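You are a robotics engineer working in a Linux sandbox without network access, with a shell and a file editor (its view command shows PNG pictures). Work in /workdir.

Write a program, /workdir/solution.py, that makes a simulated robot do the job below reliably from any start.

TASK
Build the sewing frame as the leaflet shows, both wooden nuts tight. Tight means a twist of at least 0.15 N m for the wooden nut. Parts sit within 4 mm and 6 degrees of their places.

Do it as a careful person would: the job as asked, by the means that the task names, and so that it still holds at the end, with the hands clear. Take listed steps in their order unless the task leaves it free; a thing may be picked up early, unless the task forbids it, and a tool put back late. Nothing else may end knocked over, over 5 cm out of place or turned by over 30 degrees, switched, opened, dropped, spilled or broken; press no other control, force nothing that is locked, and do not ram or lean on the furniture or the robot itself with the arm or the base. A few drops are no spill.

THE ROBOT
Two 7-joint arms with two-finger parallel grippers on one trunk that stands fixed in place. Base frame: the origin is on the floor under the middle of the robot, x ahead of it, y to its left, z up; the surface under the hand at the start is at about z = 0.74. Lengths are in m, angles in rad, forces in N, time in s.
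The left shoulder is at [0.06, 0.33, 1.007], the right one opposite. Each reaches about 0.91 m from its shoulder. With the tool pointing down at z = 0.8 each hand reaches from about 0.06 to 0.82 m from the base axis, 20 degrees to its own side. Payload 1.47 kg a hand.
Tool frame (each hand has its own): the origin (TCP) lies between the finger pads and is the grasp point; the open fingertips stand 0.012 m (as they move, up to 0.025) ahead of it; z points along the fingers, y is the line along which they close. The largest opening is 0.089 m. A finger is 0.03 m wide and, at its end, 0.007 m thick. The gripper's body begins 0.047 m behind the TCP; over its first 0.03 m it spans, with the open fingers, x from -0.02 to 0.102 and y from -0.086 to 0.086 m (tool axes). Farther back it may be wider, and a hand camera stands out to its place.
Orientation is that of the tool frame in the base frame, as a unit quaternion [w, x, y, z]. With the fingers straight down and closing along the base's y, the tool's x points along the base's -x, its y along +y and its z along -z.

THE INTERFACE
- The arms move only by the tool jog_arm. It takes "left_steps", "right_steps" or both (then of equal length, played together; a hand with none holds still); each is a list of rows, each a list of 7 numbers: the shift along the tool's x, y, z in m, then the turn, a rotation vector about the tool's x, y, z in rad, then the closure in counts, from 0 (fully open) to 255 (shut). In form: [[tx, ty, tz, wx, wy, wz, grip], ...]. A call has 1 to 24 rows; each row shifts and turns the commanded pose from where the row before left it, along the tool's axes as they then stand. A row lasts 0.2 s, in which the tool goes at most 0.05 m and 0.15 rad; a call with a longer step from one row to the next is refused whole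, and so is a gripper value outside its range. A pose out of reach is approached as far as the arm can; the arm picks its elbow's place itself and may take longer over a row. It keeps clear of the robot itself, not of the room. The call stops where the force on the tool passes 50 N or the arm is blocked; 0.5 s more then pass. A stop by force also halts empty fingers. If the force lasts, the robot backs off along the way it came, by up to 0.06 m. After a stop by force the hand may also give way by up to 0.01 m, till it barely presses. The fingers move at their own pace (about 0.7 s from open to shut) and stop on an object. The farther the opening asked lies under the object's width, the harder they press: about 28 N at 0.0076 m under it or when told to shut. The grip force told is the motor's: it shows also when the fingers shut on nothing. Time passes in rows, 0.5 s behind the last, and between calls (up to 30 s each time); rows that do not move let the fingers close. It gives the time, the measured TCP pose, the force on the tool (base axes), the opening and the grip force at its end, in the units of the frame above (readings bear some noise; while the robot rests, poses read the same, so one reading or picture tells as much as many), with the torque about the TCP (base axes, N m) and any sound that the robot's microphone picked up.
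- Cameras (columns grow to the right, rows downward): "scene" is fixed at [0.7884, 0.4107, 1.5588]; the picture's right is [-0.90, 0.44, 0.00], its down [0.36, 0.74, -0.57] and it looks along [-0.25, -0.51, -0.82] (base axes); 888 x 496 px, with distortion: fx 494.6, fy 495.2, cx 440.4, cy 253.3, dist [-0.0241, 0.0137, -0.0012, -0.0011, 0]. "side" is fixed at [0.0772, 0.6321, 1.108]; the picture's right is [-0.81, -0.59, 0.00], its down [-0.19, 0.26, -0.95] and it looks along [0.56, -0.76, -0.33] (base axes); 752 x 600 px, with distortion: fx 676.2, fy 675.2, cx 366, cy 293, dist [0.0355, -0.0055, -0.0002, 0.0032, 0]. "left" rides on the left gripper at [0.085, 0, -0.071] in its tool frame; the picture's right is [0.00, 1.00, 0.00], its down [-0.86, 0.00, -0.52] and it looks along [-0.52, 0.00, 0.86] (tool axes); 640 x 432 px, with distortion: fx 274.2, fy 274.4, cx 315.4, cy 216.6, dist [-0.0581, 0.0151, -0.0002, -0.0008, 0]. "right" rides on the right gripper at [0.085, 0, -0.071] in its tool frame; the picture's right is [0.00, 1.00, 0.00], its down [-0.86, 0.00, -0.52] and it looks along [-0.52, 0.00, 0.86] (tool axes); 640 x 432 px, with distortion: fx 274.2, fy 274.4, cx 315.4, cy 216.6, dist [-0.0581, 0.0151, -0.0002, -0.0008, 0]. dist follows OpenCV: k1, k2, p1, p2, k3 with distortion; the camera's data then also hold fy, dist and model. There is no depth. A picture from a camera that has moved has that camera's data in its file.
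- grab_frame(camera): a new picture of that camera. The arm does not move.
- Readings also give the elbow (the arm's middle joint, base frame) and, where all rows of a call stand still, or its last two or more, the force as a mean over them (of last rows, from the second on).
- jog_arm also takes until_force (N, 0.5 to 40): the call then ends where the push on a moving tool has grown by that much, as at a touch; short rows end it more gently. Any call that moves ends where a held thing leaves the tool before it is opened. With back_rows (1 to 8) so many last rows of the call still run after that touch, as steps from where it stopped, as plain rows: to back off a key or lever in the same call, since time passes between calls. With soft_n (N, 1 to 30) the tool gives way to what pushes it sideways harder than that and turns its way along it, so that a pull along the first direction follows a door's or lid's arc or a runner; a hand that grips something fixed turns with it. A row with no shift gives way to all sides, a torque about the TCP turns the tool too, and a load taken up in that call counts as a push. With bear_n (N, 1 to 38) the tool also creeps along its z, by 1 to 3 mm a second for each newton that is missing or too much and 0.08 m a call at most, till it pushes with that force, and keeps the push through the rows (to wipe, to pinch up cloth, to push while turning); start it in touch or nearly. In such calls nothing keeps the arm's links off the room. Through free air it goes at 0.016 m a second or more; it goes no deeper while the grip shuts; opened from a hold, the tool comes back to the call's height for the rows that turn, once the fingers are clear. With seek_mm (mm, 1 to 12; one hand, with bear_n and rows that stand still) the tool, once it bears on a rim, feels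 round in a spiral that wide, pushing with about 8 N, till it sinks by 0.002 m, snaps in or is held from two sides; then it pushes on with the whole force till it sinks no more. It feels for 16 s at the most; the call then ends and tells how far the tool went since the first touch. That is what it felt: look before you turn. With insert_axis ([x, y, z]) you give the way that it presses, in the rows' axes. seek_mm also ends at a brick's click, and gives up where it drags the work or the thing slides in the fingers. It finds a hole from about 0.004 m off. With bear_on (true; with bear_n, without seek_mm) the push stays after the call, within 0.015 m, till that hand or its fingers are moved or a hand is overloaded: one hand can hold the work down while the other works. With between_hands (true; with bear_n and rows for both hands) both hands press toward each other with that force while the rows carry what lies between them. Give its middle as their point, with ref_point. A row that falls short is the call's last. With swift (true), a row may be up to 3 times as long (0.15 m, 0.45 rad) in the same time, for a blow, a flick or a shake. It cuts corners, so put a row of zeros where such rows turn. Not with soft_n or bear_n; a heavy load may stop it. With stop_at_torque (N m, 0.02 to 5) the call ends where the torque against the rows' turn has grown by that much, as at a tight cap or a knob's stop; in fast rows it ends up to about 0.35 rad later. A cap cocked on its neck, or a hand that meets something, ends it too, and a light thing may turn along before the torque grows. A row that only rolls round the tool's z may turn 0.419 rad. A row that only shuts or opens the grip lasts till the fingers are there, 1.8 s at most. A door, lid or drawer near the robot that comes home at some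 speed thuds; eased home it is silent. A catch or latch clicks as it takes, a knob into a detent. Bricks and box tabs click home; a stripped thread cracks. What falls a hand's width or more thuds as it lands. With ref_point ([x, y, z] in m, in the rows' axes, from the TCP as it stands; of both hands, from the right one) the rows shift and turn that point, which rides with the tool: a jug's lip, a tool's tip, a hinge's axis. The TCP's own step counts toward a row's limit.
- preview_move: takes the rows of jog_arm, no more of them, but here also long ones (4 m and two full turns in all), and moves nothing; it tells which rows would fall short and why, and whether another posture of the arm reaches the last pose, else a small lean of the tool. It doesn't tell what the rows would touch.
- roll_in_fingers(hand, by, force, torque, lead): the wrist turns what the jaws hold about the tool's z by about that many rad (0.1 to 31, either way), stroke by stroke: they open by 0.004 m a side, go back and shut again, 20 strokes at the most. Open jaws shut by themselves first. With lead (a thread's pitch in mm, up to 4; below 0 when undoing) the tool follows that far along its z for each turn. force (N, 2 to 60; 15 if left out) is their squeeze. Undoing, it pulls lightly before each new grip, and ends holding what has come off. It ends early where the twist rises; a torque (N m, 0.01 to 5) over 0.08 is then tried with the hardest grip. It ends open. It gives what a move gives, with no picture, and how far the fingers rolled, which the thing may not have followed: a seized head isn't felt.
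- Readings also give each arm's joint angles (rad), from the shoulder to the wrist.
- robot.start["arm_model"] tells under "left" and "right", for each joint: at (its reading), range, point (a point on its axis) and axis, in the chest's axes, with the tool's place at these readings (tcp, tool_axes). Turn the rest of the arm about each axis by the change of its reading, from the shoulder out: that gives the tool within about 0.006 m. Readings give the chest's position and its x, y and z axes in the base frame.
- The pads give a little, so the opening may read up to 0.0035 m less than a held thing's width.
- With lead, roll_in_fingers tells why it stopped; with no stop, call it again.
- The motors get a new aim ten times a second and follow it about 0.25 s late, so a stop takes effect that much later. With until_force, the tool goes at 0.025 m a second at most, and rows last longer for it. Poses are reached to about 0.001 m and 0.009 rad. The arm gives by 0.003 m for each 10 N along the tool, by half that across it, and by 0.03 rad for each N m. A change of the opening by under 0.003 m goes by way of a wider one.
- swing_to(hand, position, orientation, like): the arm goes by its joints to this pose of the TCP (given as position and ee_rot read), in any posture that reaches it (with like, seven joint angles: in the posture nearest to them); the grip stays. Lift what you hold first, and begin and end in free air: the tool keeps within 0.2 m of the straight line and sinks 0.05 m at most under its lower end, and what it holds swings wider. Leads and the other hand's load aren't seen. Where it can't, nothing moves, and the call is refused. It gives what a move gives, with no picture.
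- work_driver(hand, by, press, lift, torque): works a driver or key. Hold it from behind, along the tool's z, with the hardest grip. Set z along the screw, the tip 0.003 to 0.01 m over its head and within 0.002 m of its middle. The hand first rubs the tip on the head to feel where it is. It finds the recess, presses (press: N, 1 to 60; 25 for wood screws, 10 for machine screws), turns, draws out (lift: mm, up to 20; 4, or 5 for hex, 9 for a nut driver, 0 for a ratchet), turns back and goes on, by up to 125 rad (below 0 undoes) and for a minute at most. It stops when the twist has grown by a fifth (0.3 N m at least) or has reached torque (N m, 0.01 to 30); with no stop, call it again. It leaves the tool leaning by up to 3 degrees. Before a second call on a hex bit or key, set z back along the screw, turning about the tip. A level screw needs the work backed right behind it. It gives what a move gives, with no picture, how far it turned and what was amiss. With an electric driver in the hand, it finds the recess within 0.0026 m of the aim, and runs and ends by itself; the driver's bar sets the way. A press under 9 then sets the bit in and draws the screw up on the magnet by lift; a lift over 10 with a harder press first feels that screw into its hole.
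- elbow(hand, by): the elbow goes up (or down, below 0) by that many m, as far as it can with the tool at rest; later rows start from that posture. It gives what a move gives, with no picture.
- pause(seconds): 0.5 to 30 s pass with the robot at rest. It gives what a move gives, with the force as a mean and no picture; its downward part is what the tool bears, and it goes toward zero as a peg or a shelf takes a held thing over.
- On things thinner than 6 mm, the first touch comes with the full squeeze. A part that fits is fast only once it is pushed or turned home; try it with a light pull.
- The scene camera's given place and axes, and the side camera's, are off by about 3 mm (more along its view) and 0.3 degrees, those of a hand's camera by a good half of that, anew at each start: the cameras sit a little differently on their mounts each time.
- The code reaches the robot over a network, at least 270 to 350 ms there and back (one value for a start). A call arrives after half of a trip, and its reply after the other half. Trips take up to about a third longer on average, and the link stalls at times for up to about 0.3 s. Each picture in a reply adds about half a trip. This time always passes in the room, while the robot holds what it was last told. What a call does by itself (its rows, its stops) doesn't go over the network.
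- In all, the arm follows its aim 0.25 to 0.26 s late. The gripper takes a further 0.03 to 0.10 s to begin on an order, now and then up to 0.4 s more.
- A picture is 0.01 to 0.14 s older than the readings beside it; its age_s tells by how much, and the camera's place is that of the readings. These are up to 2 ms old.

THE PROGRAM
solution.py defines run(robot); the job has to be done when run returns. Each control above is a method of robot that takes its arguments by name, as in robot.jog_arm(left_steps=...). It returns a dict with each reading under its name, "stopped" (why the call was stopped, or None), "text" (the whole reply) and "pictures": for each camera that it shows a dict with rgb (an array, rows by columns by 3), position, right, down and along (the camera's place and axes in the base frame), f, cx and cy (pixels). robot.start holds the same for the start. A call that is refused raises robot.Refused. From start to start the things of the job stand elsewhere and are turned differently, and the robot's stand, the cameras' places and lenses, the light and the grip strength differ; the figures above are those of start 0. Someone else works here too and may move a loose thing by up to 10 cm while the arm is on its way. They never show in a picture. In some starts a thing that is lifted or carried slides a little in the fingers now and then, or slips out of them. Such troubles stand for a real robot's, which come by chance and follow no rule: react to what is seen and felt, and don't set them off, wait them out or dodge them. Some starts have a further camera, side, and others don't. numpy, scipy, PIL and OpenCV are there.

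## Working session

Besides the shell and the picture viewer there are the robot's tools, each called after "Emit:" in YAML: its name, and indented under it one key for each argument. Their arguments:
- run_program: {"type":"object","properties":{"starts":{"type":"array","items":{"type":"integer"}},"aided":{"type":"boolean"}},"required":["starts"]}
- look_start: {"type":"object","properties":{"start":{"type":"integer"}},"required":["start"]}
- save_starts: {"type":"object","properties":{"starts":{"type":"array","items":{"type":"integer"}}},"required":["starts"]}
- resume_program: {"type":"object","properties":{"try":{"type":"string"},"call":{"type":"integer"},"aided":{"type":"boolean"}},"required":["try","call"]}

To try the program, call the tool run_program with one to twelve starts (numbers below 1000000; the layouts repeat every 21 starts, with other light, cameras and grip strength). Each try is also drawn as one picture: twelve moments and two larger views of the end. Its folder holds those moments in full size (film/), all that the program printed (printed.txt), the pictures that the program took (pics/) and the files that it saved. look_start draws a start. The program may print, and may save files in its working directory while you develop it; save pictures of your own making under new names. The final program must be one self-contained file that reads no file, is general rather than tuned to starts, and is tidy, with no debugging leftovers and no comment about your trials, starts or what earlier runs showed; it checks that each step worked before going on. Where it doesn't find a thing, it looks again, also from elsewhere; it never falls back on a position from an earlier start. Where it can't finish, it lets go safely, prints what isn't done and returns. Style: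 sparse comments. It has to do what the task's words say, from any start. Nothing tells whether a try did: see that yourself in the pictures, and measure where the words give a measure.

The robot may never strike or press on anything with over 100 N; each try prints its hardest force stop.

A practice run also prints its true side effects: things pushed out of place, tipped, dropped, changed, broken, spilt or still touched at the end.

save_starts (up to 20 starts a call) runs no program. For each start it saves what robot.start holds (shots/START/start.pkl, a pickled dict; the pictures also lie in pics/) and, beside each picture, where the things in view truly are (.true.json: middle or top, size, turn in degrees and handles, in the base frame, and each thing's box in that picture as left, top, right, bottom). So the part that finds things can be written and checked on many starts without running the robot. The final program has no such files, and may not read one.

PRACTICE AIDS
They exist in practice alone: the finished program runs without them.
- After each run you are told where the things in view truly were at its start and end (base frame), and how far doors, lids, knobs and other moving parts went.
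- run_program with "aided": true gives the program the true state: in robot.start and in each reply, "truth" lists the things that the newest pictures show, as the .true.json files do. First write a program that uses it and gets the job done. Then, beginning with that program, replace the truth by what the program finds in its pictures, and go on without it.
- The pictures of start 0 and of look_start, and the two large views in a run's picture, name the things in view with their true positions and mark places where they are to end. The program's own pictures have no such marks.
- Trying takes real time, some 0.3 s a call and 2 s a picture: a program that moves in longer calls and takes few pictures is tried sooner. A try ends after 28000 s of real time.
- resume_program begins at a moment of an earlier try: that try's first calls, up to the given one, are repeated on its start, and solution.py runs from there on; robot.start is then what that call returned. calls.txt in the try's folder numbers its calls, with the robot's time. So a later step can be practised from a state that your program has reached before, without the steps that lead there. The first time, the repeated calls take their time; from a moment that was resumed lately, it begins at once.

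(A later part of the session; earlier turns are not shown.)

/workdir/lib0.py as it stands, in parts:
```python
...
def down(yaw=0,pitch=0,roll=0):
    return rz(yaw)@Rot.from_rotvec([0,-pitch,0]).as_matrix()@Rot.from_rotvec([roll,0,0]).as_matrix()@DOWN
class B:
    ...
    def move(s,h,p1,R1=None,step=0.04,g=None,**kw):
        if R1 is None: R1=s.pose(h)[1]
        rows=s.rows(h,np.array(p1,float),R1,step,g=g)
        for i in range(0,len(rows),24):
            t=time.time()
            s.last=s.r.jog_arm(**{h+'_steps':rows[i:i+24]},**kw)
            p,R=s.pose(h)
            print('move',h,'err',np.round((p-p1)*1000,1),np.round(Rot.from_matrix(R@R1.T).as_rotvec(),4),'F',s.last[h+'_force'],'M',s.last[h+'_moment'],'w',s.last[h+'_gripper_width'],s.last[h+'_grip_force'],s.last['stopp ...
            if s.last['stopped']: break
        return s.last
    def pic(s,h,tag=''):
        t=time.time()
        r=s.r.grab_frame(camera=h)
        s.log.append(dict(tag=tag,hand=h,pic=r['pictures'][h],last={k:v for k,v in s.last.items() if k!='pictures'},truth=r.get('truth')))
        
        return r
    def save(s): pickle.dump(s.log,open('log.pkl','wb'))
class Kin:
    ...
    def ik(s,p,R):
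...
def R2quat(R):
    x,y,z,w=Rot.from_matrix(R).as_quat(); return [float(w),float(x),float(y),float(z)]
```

View /workdir/v/a.png

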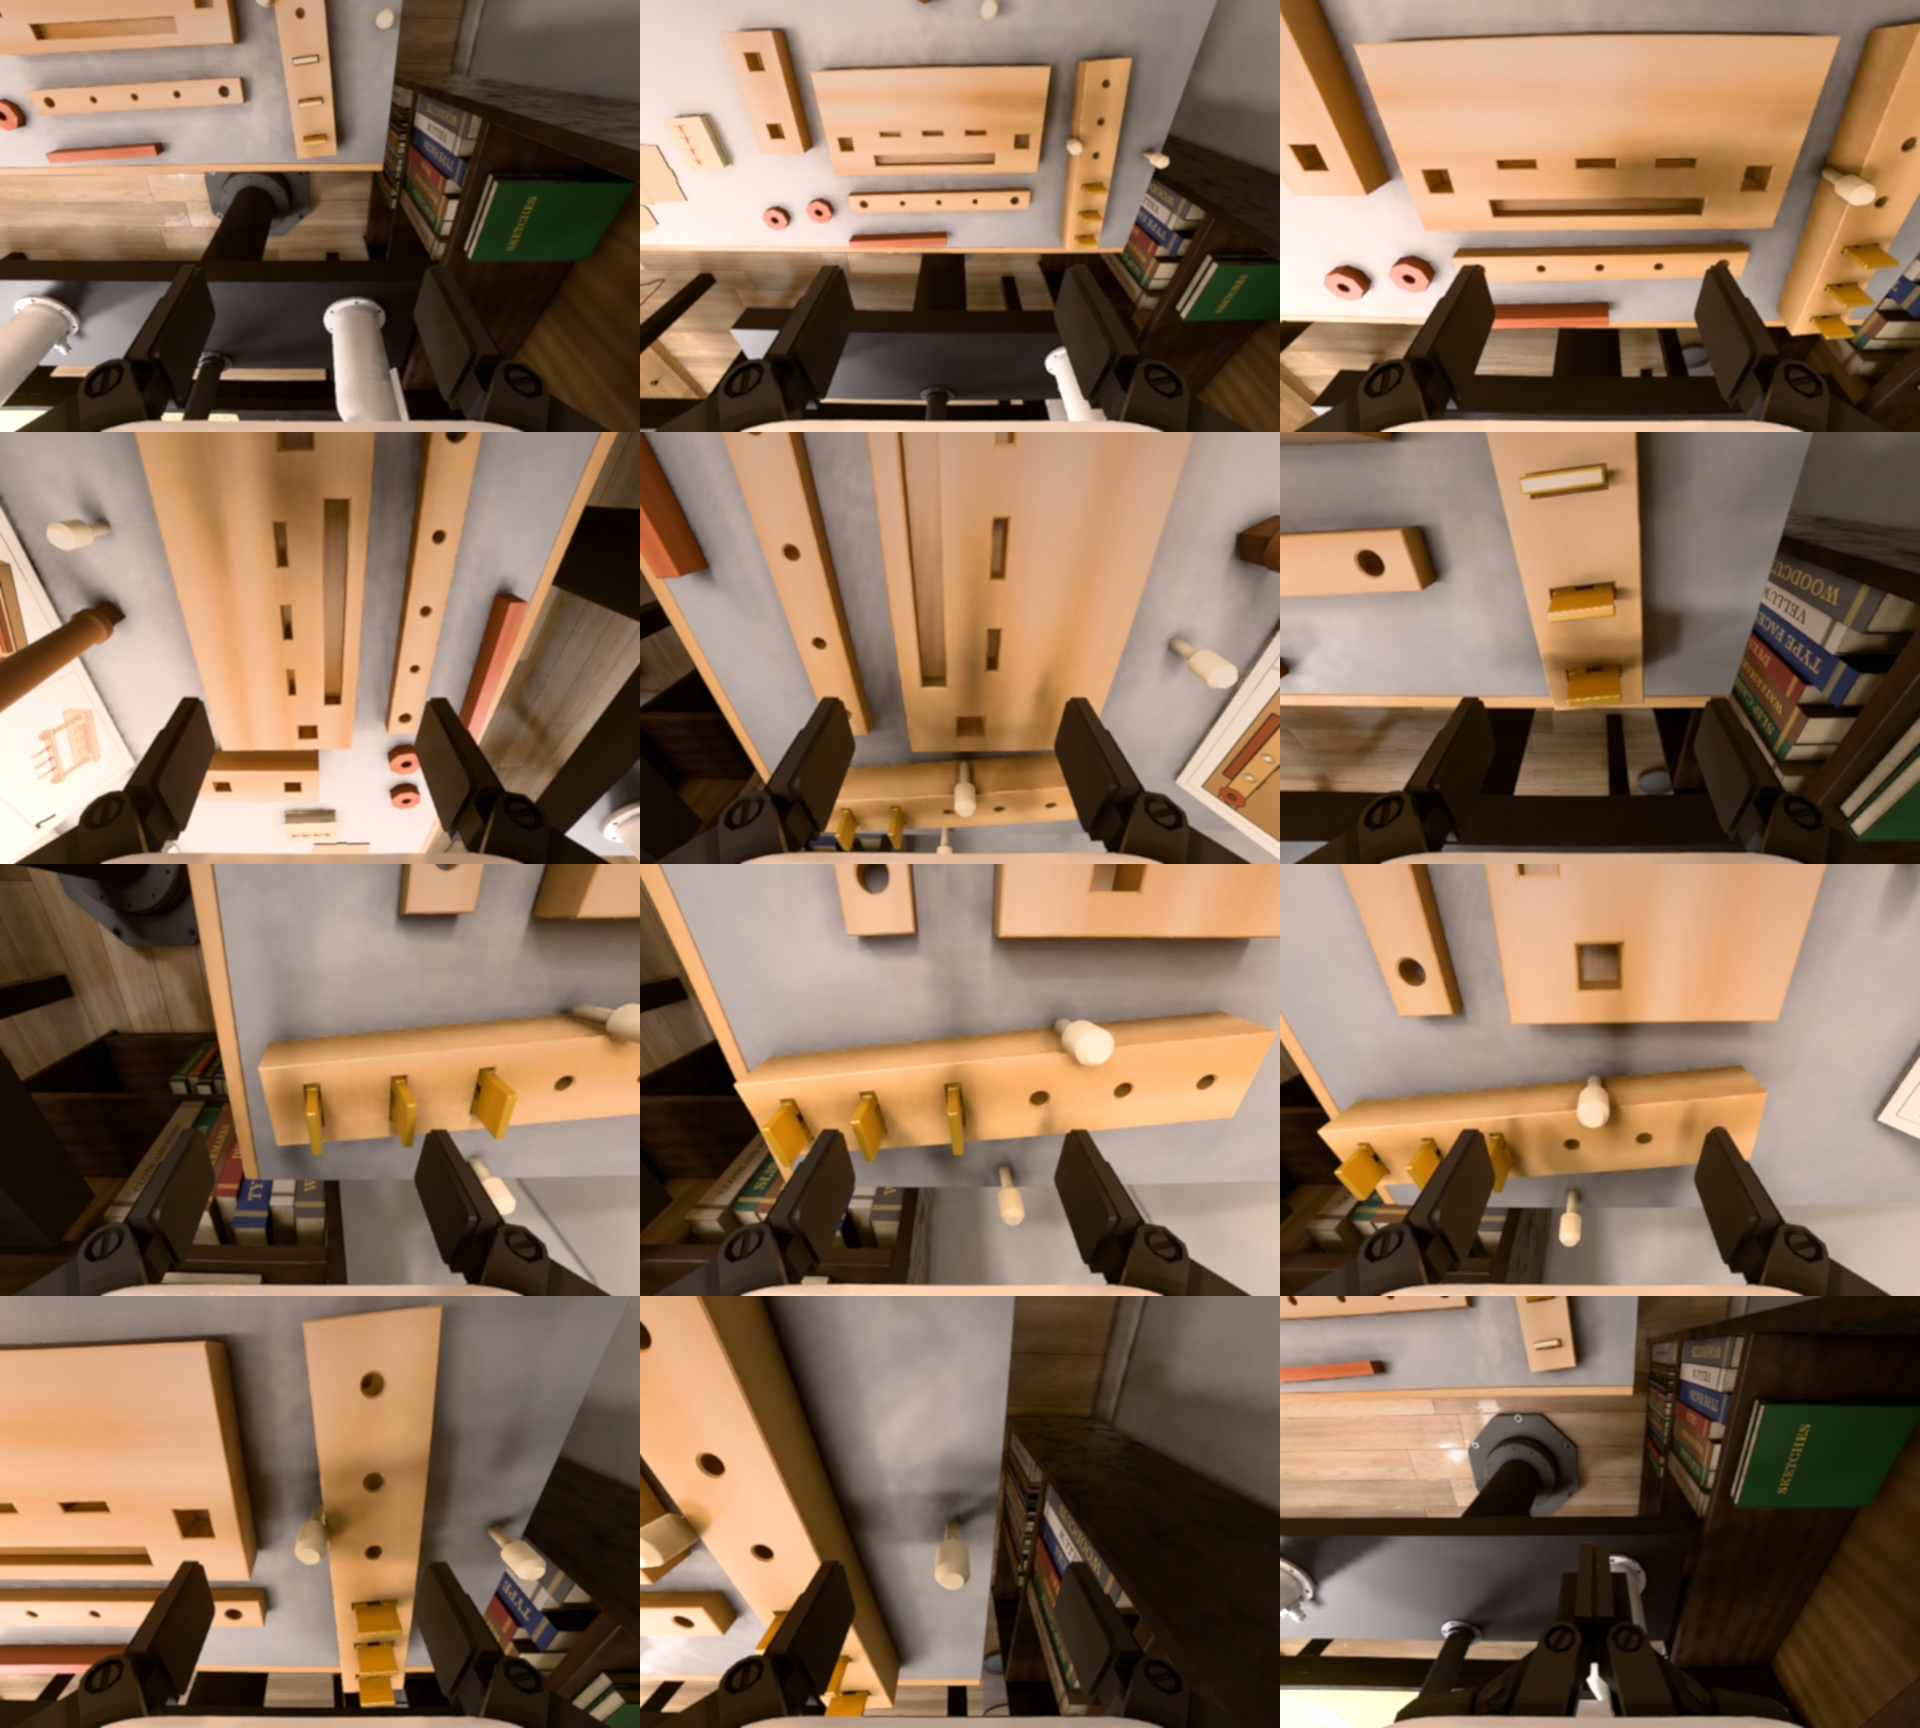

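```bash
cd /workdir; cat > geo.py <<'E'
import numpy as np, cv2, pickle
from scipy.spatial.transform import Rotation as Rot
def proj(p,X):
    d=np.asarray(X)-p['position']
    z=d@p['along']; x=d@p['right']/z; y=d@p['down']/z
    k1,k2,p1,p2,k3=p['dist']; r2=x*x+y*y; f=1+k1*r2+k2*r2*r2
    return np.stack([p['f']*(x*f+2*p1*x*y+p2*(r2+2*x*x))+p['cx'],p['fy']*(y*f+p1*(r2+2*y*y)+2*p2*x*y)+p['cy']],-1)
def rect(p,o,ex,ey,xr,yr,s=5,grid=10):
    xs=np.arange(xr[0],xr[1],1/s); ys=np.arange(yr[0],yr[1],1/s)
    X=np.array(o)+xs[None,:,None]*np.array(ex)/1000+ys[:,None,None]*np.array(ey)/1000
    uv=proj(p,X).astype(np.float32)
    im=cv2.remap(p['rgb'][:,:,::-1].copy(),uv[...,0],uv[...,1],cv2.INTER_CUBIC)
    if grid:
        for x in range(int(np.ceil(xr[0]/grid))*grid,int(xr[1]),grid):
            for y in range(int(np.ceil(yr[0]/grid))*grid,int(yr[1]),grid):
                cv2.circle(im,(int((x-xr[0])*s),int((y-yr[0])*s)),1,(255,0,0),-1)
            cv2.putText(im,str(x),(int((x-xr[0])*s)-8,10),0,0.35,(0,0,0),1)
        for y in range(int(np.ceil(yr[0]/grid))*grid,int(yr[1]),grid): cv2.putText(im,str(y),(0,int((y-yr[0])*s)+3),0,0.35,(0,0,0),1)
    return im
def ax(deg): a=np.radians(deg); return np.array([np.cos(a),np.sin(a),0]),np.array([-np.sin(a),np.cos(a),0])
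E
python3 -c "
from geo import *
l4=pickle.load(open('runs/004_start0/log.pkl','rb'));l5=pickle.load(open('runs/005_start0/log.pkl','rb'))
ex,ey=ax(-89)
a=rect(l4[2]['pic'],[.61,-.02,.77],ex,ey,(-150,150),(-75,75),6)
ex,ey=ax(-88)
b=rect(l4[2]['pic'],[.493,-.023,.756],ex,ey,(-150,150),(-25,25),6)
c=rect(l4[-1]['pic'],[.779,.228,.74],[0,0,1],[0,1,0],(-10,190),(-25,25),9)
d=rect(l4[-2]['pic'],[.779,.228,.74],[0,0,1],[0,1,0],(-10,190),(-25,25),9)
cv2.imwrite('v/a.png',np.vstack([a,b,c,d]))
"
```

```text
(no output)
```

View /workdir/v/a.png

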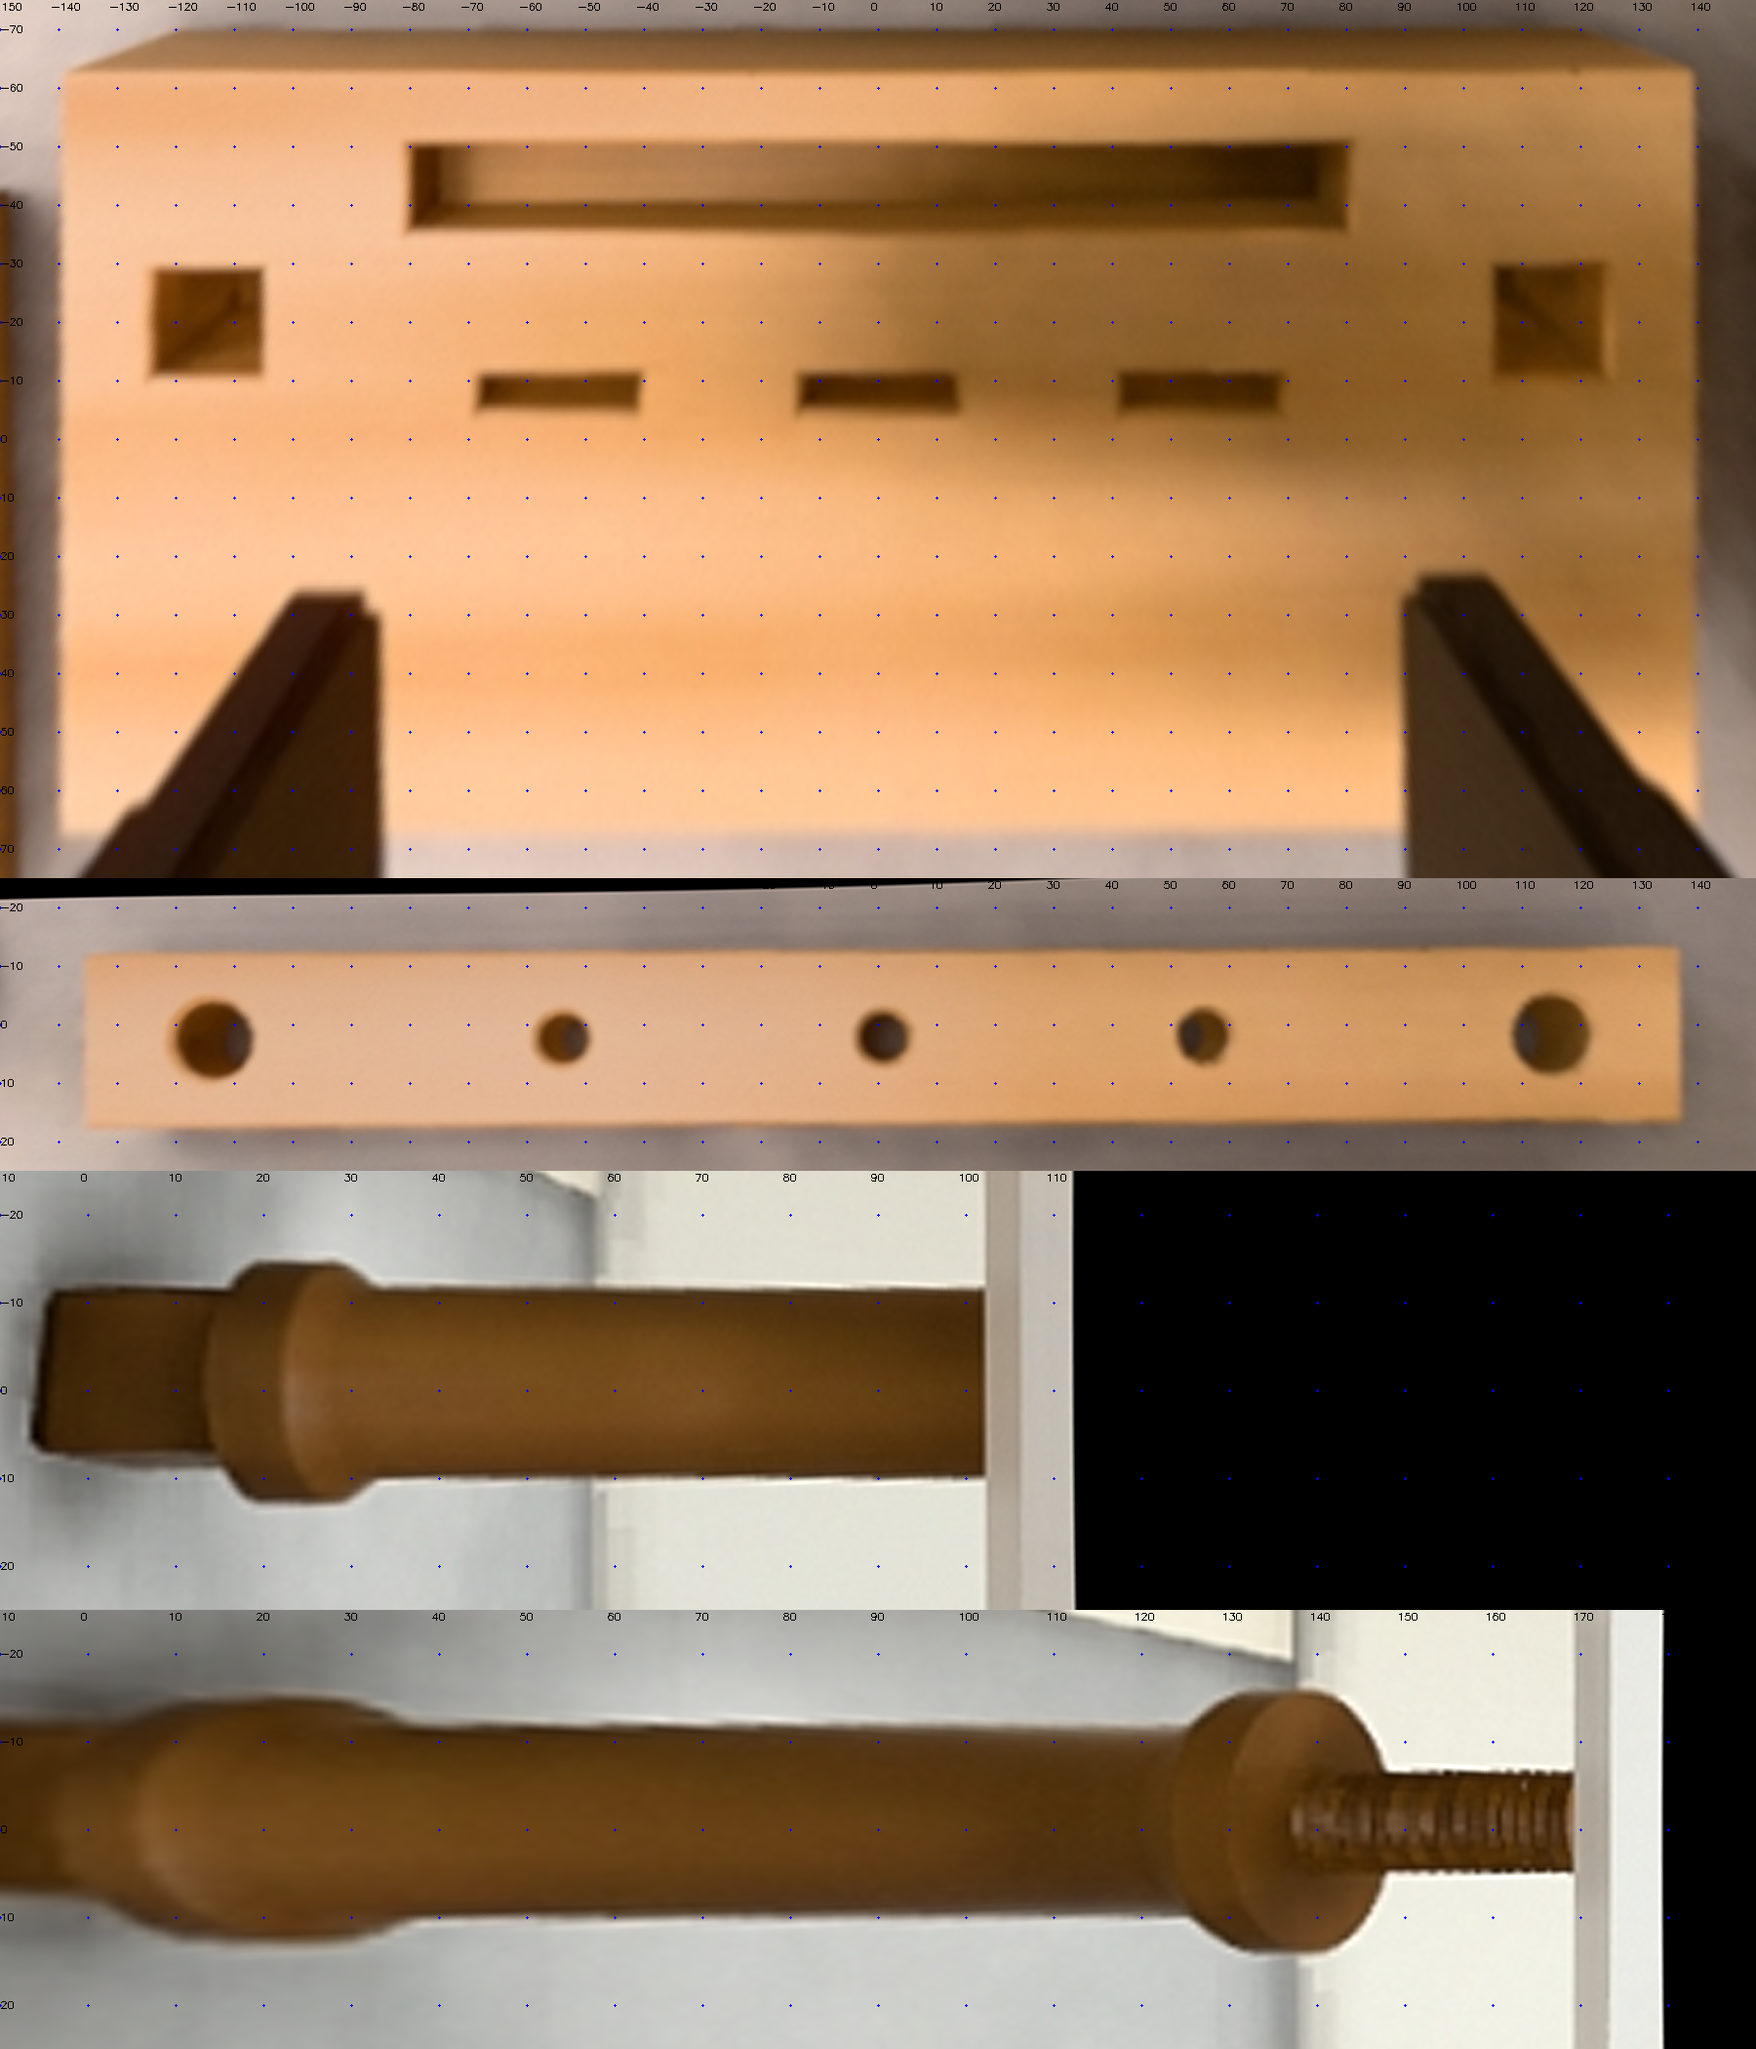

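```bash
cd /workdir
cat > exp3.py <<'E'
def run(robot):
    b=B(robot); K={h:Kin(robot,h) for h in('left','right')}
    bed=[t for t in robot.start['truth'] if t['name']=='frame bed'][0]['centre']
    for c,p in robot.start['pictures'].items(): b.log.append(dict(tag='start',hand=c,pic=p,last={k:v for k,v in robot.start.items() if k!='pictures'},truth=robot.start['truth']))
    def pose(h,dx,dy,pitch):
        s=1 if h=='left' else -1
        R=Rot.from_rotvec([0,-pitch,0]).as_matrix()@down(np.pi)
        return np.array([bed[0]+dx,bed[1]+s*dy,1.12])-R@[0.085,0,-0.071],R
    for h in ('left','right'):
        p,R=pose(h,-0.1,0.2,0.35)
        e,q=K[h].ik(p,R)
        try:
            b.last=robot.swing_to(hand=h,position=list(p),orientation=R2quat(R),like=[float(x) for x in q])
        except robot.Refused as ex: print('REFUSED',ex); return
        print('swing',h,q.round(2),b.last[h+'_joint angles'],b.last['stopped'])
    for h in ('left','right'): b.pic(h,'near')
    for h in ('left','right'):
        p,R=pose(h,0.08,0.17,0.35); b.move(h,p,R)
    for h in ('left','right'): b.pic(h,'far')
    b.save()
E
cat lib0.py exp3.py > solution.py; sed -i "s/^            print('move',h/            if s.last['stopped']: print('move',h/" solution.py
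```

```text
(no output)
```

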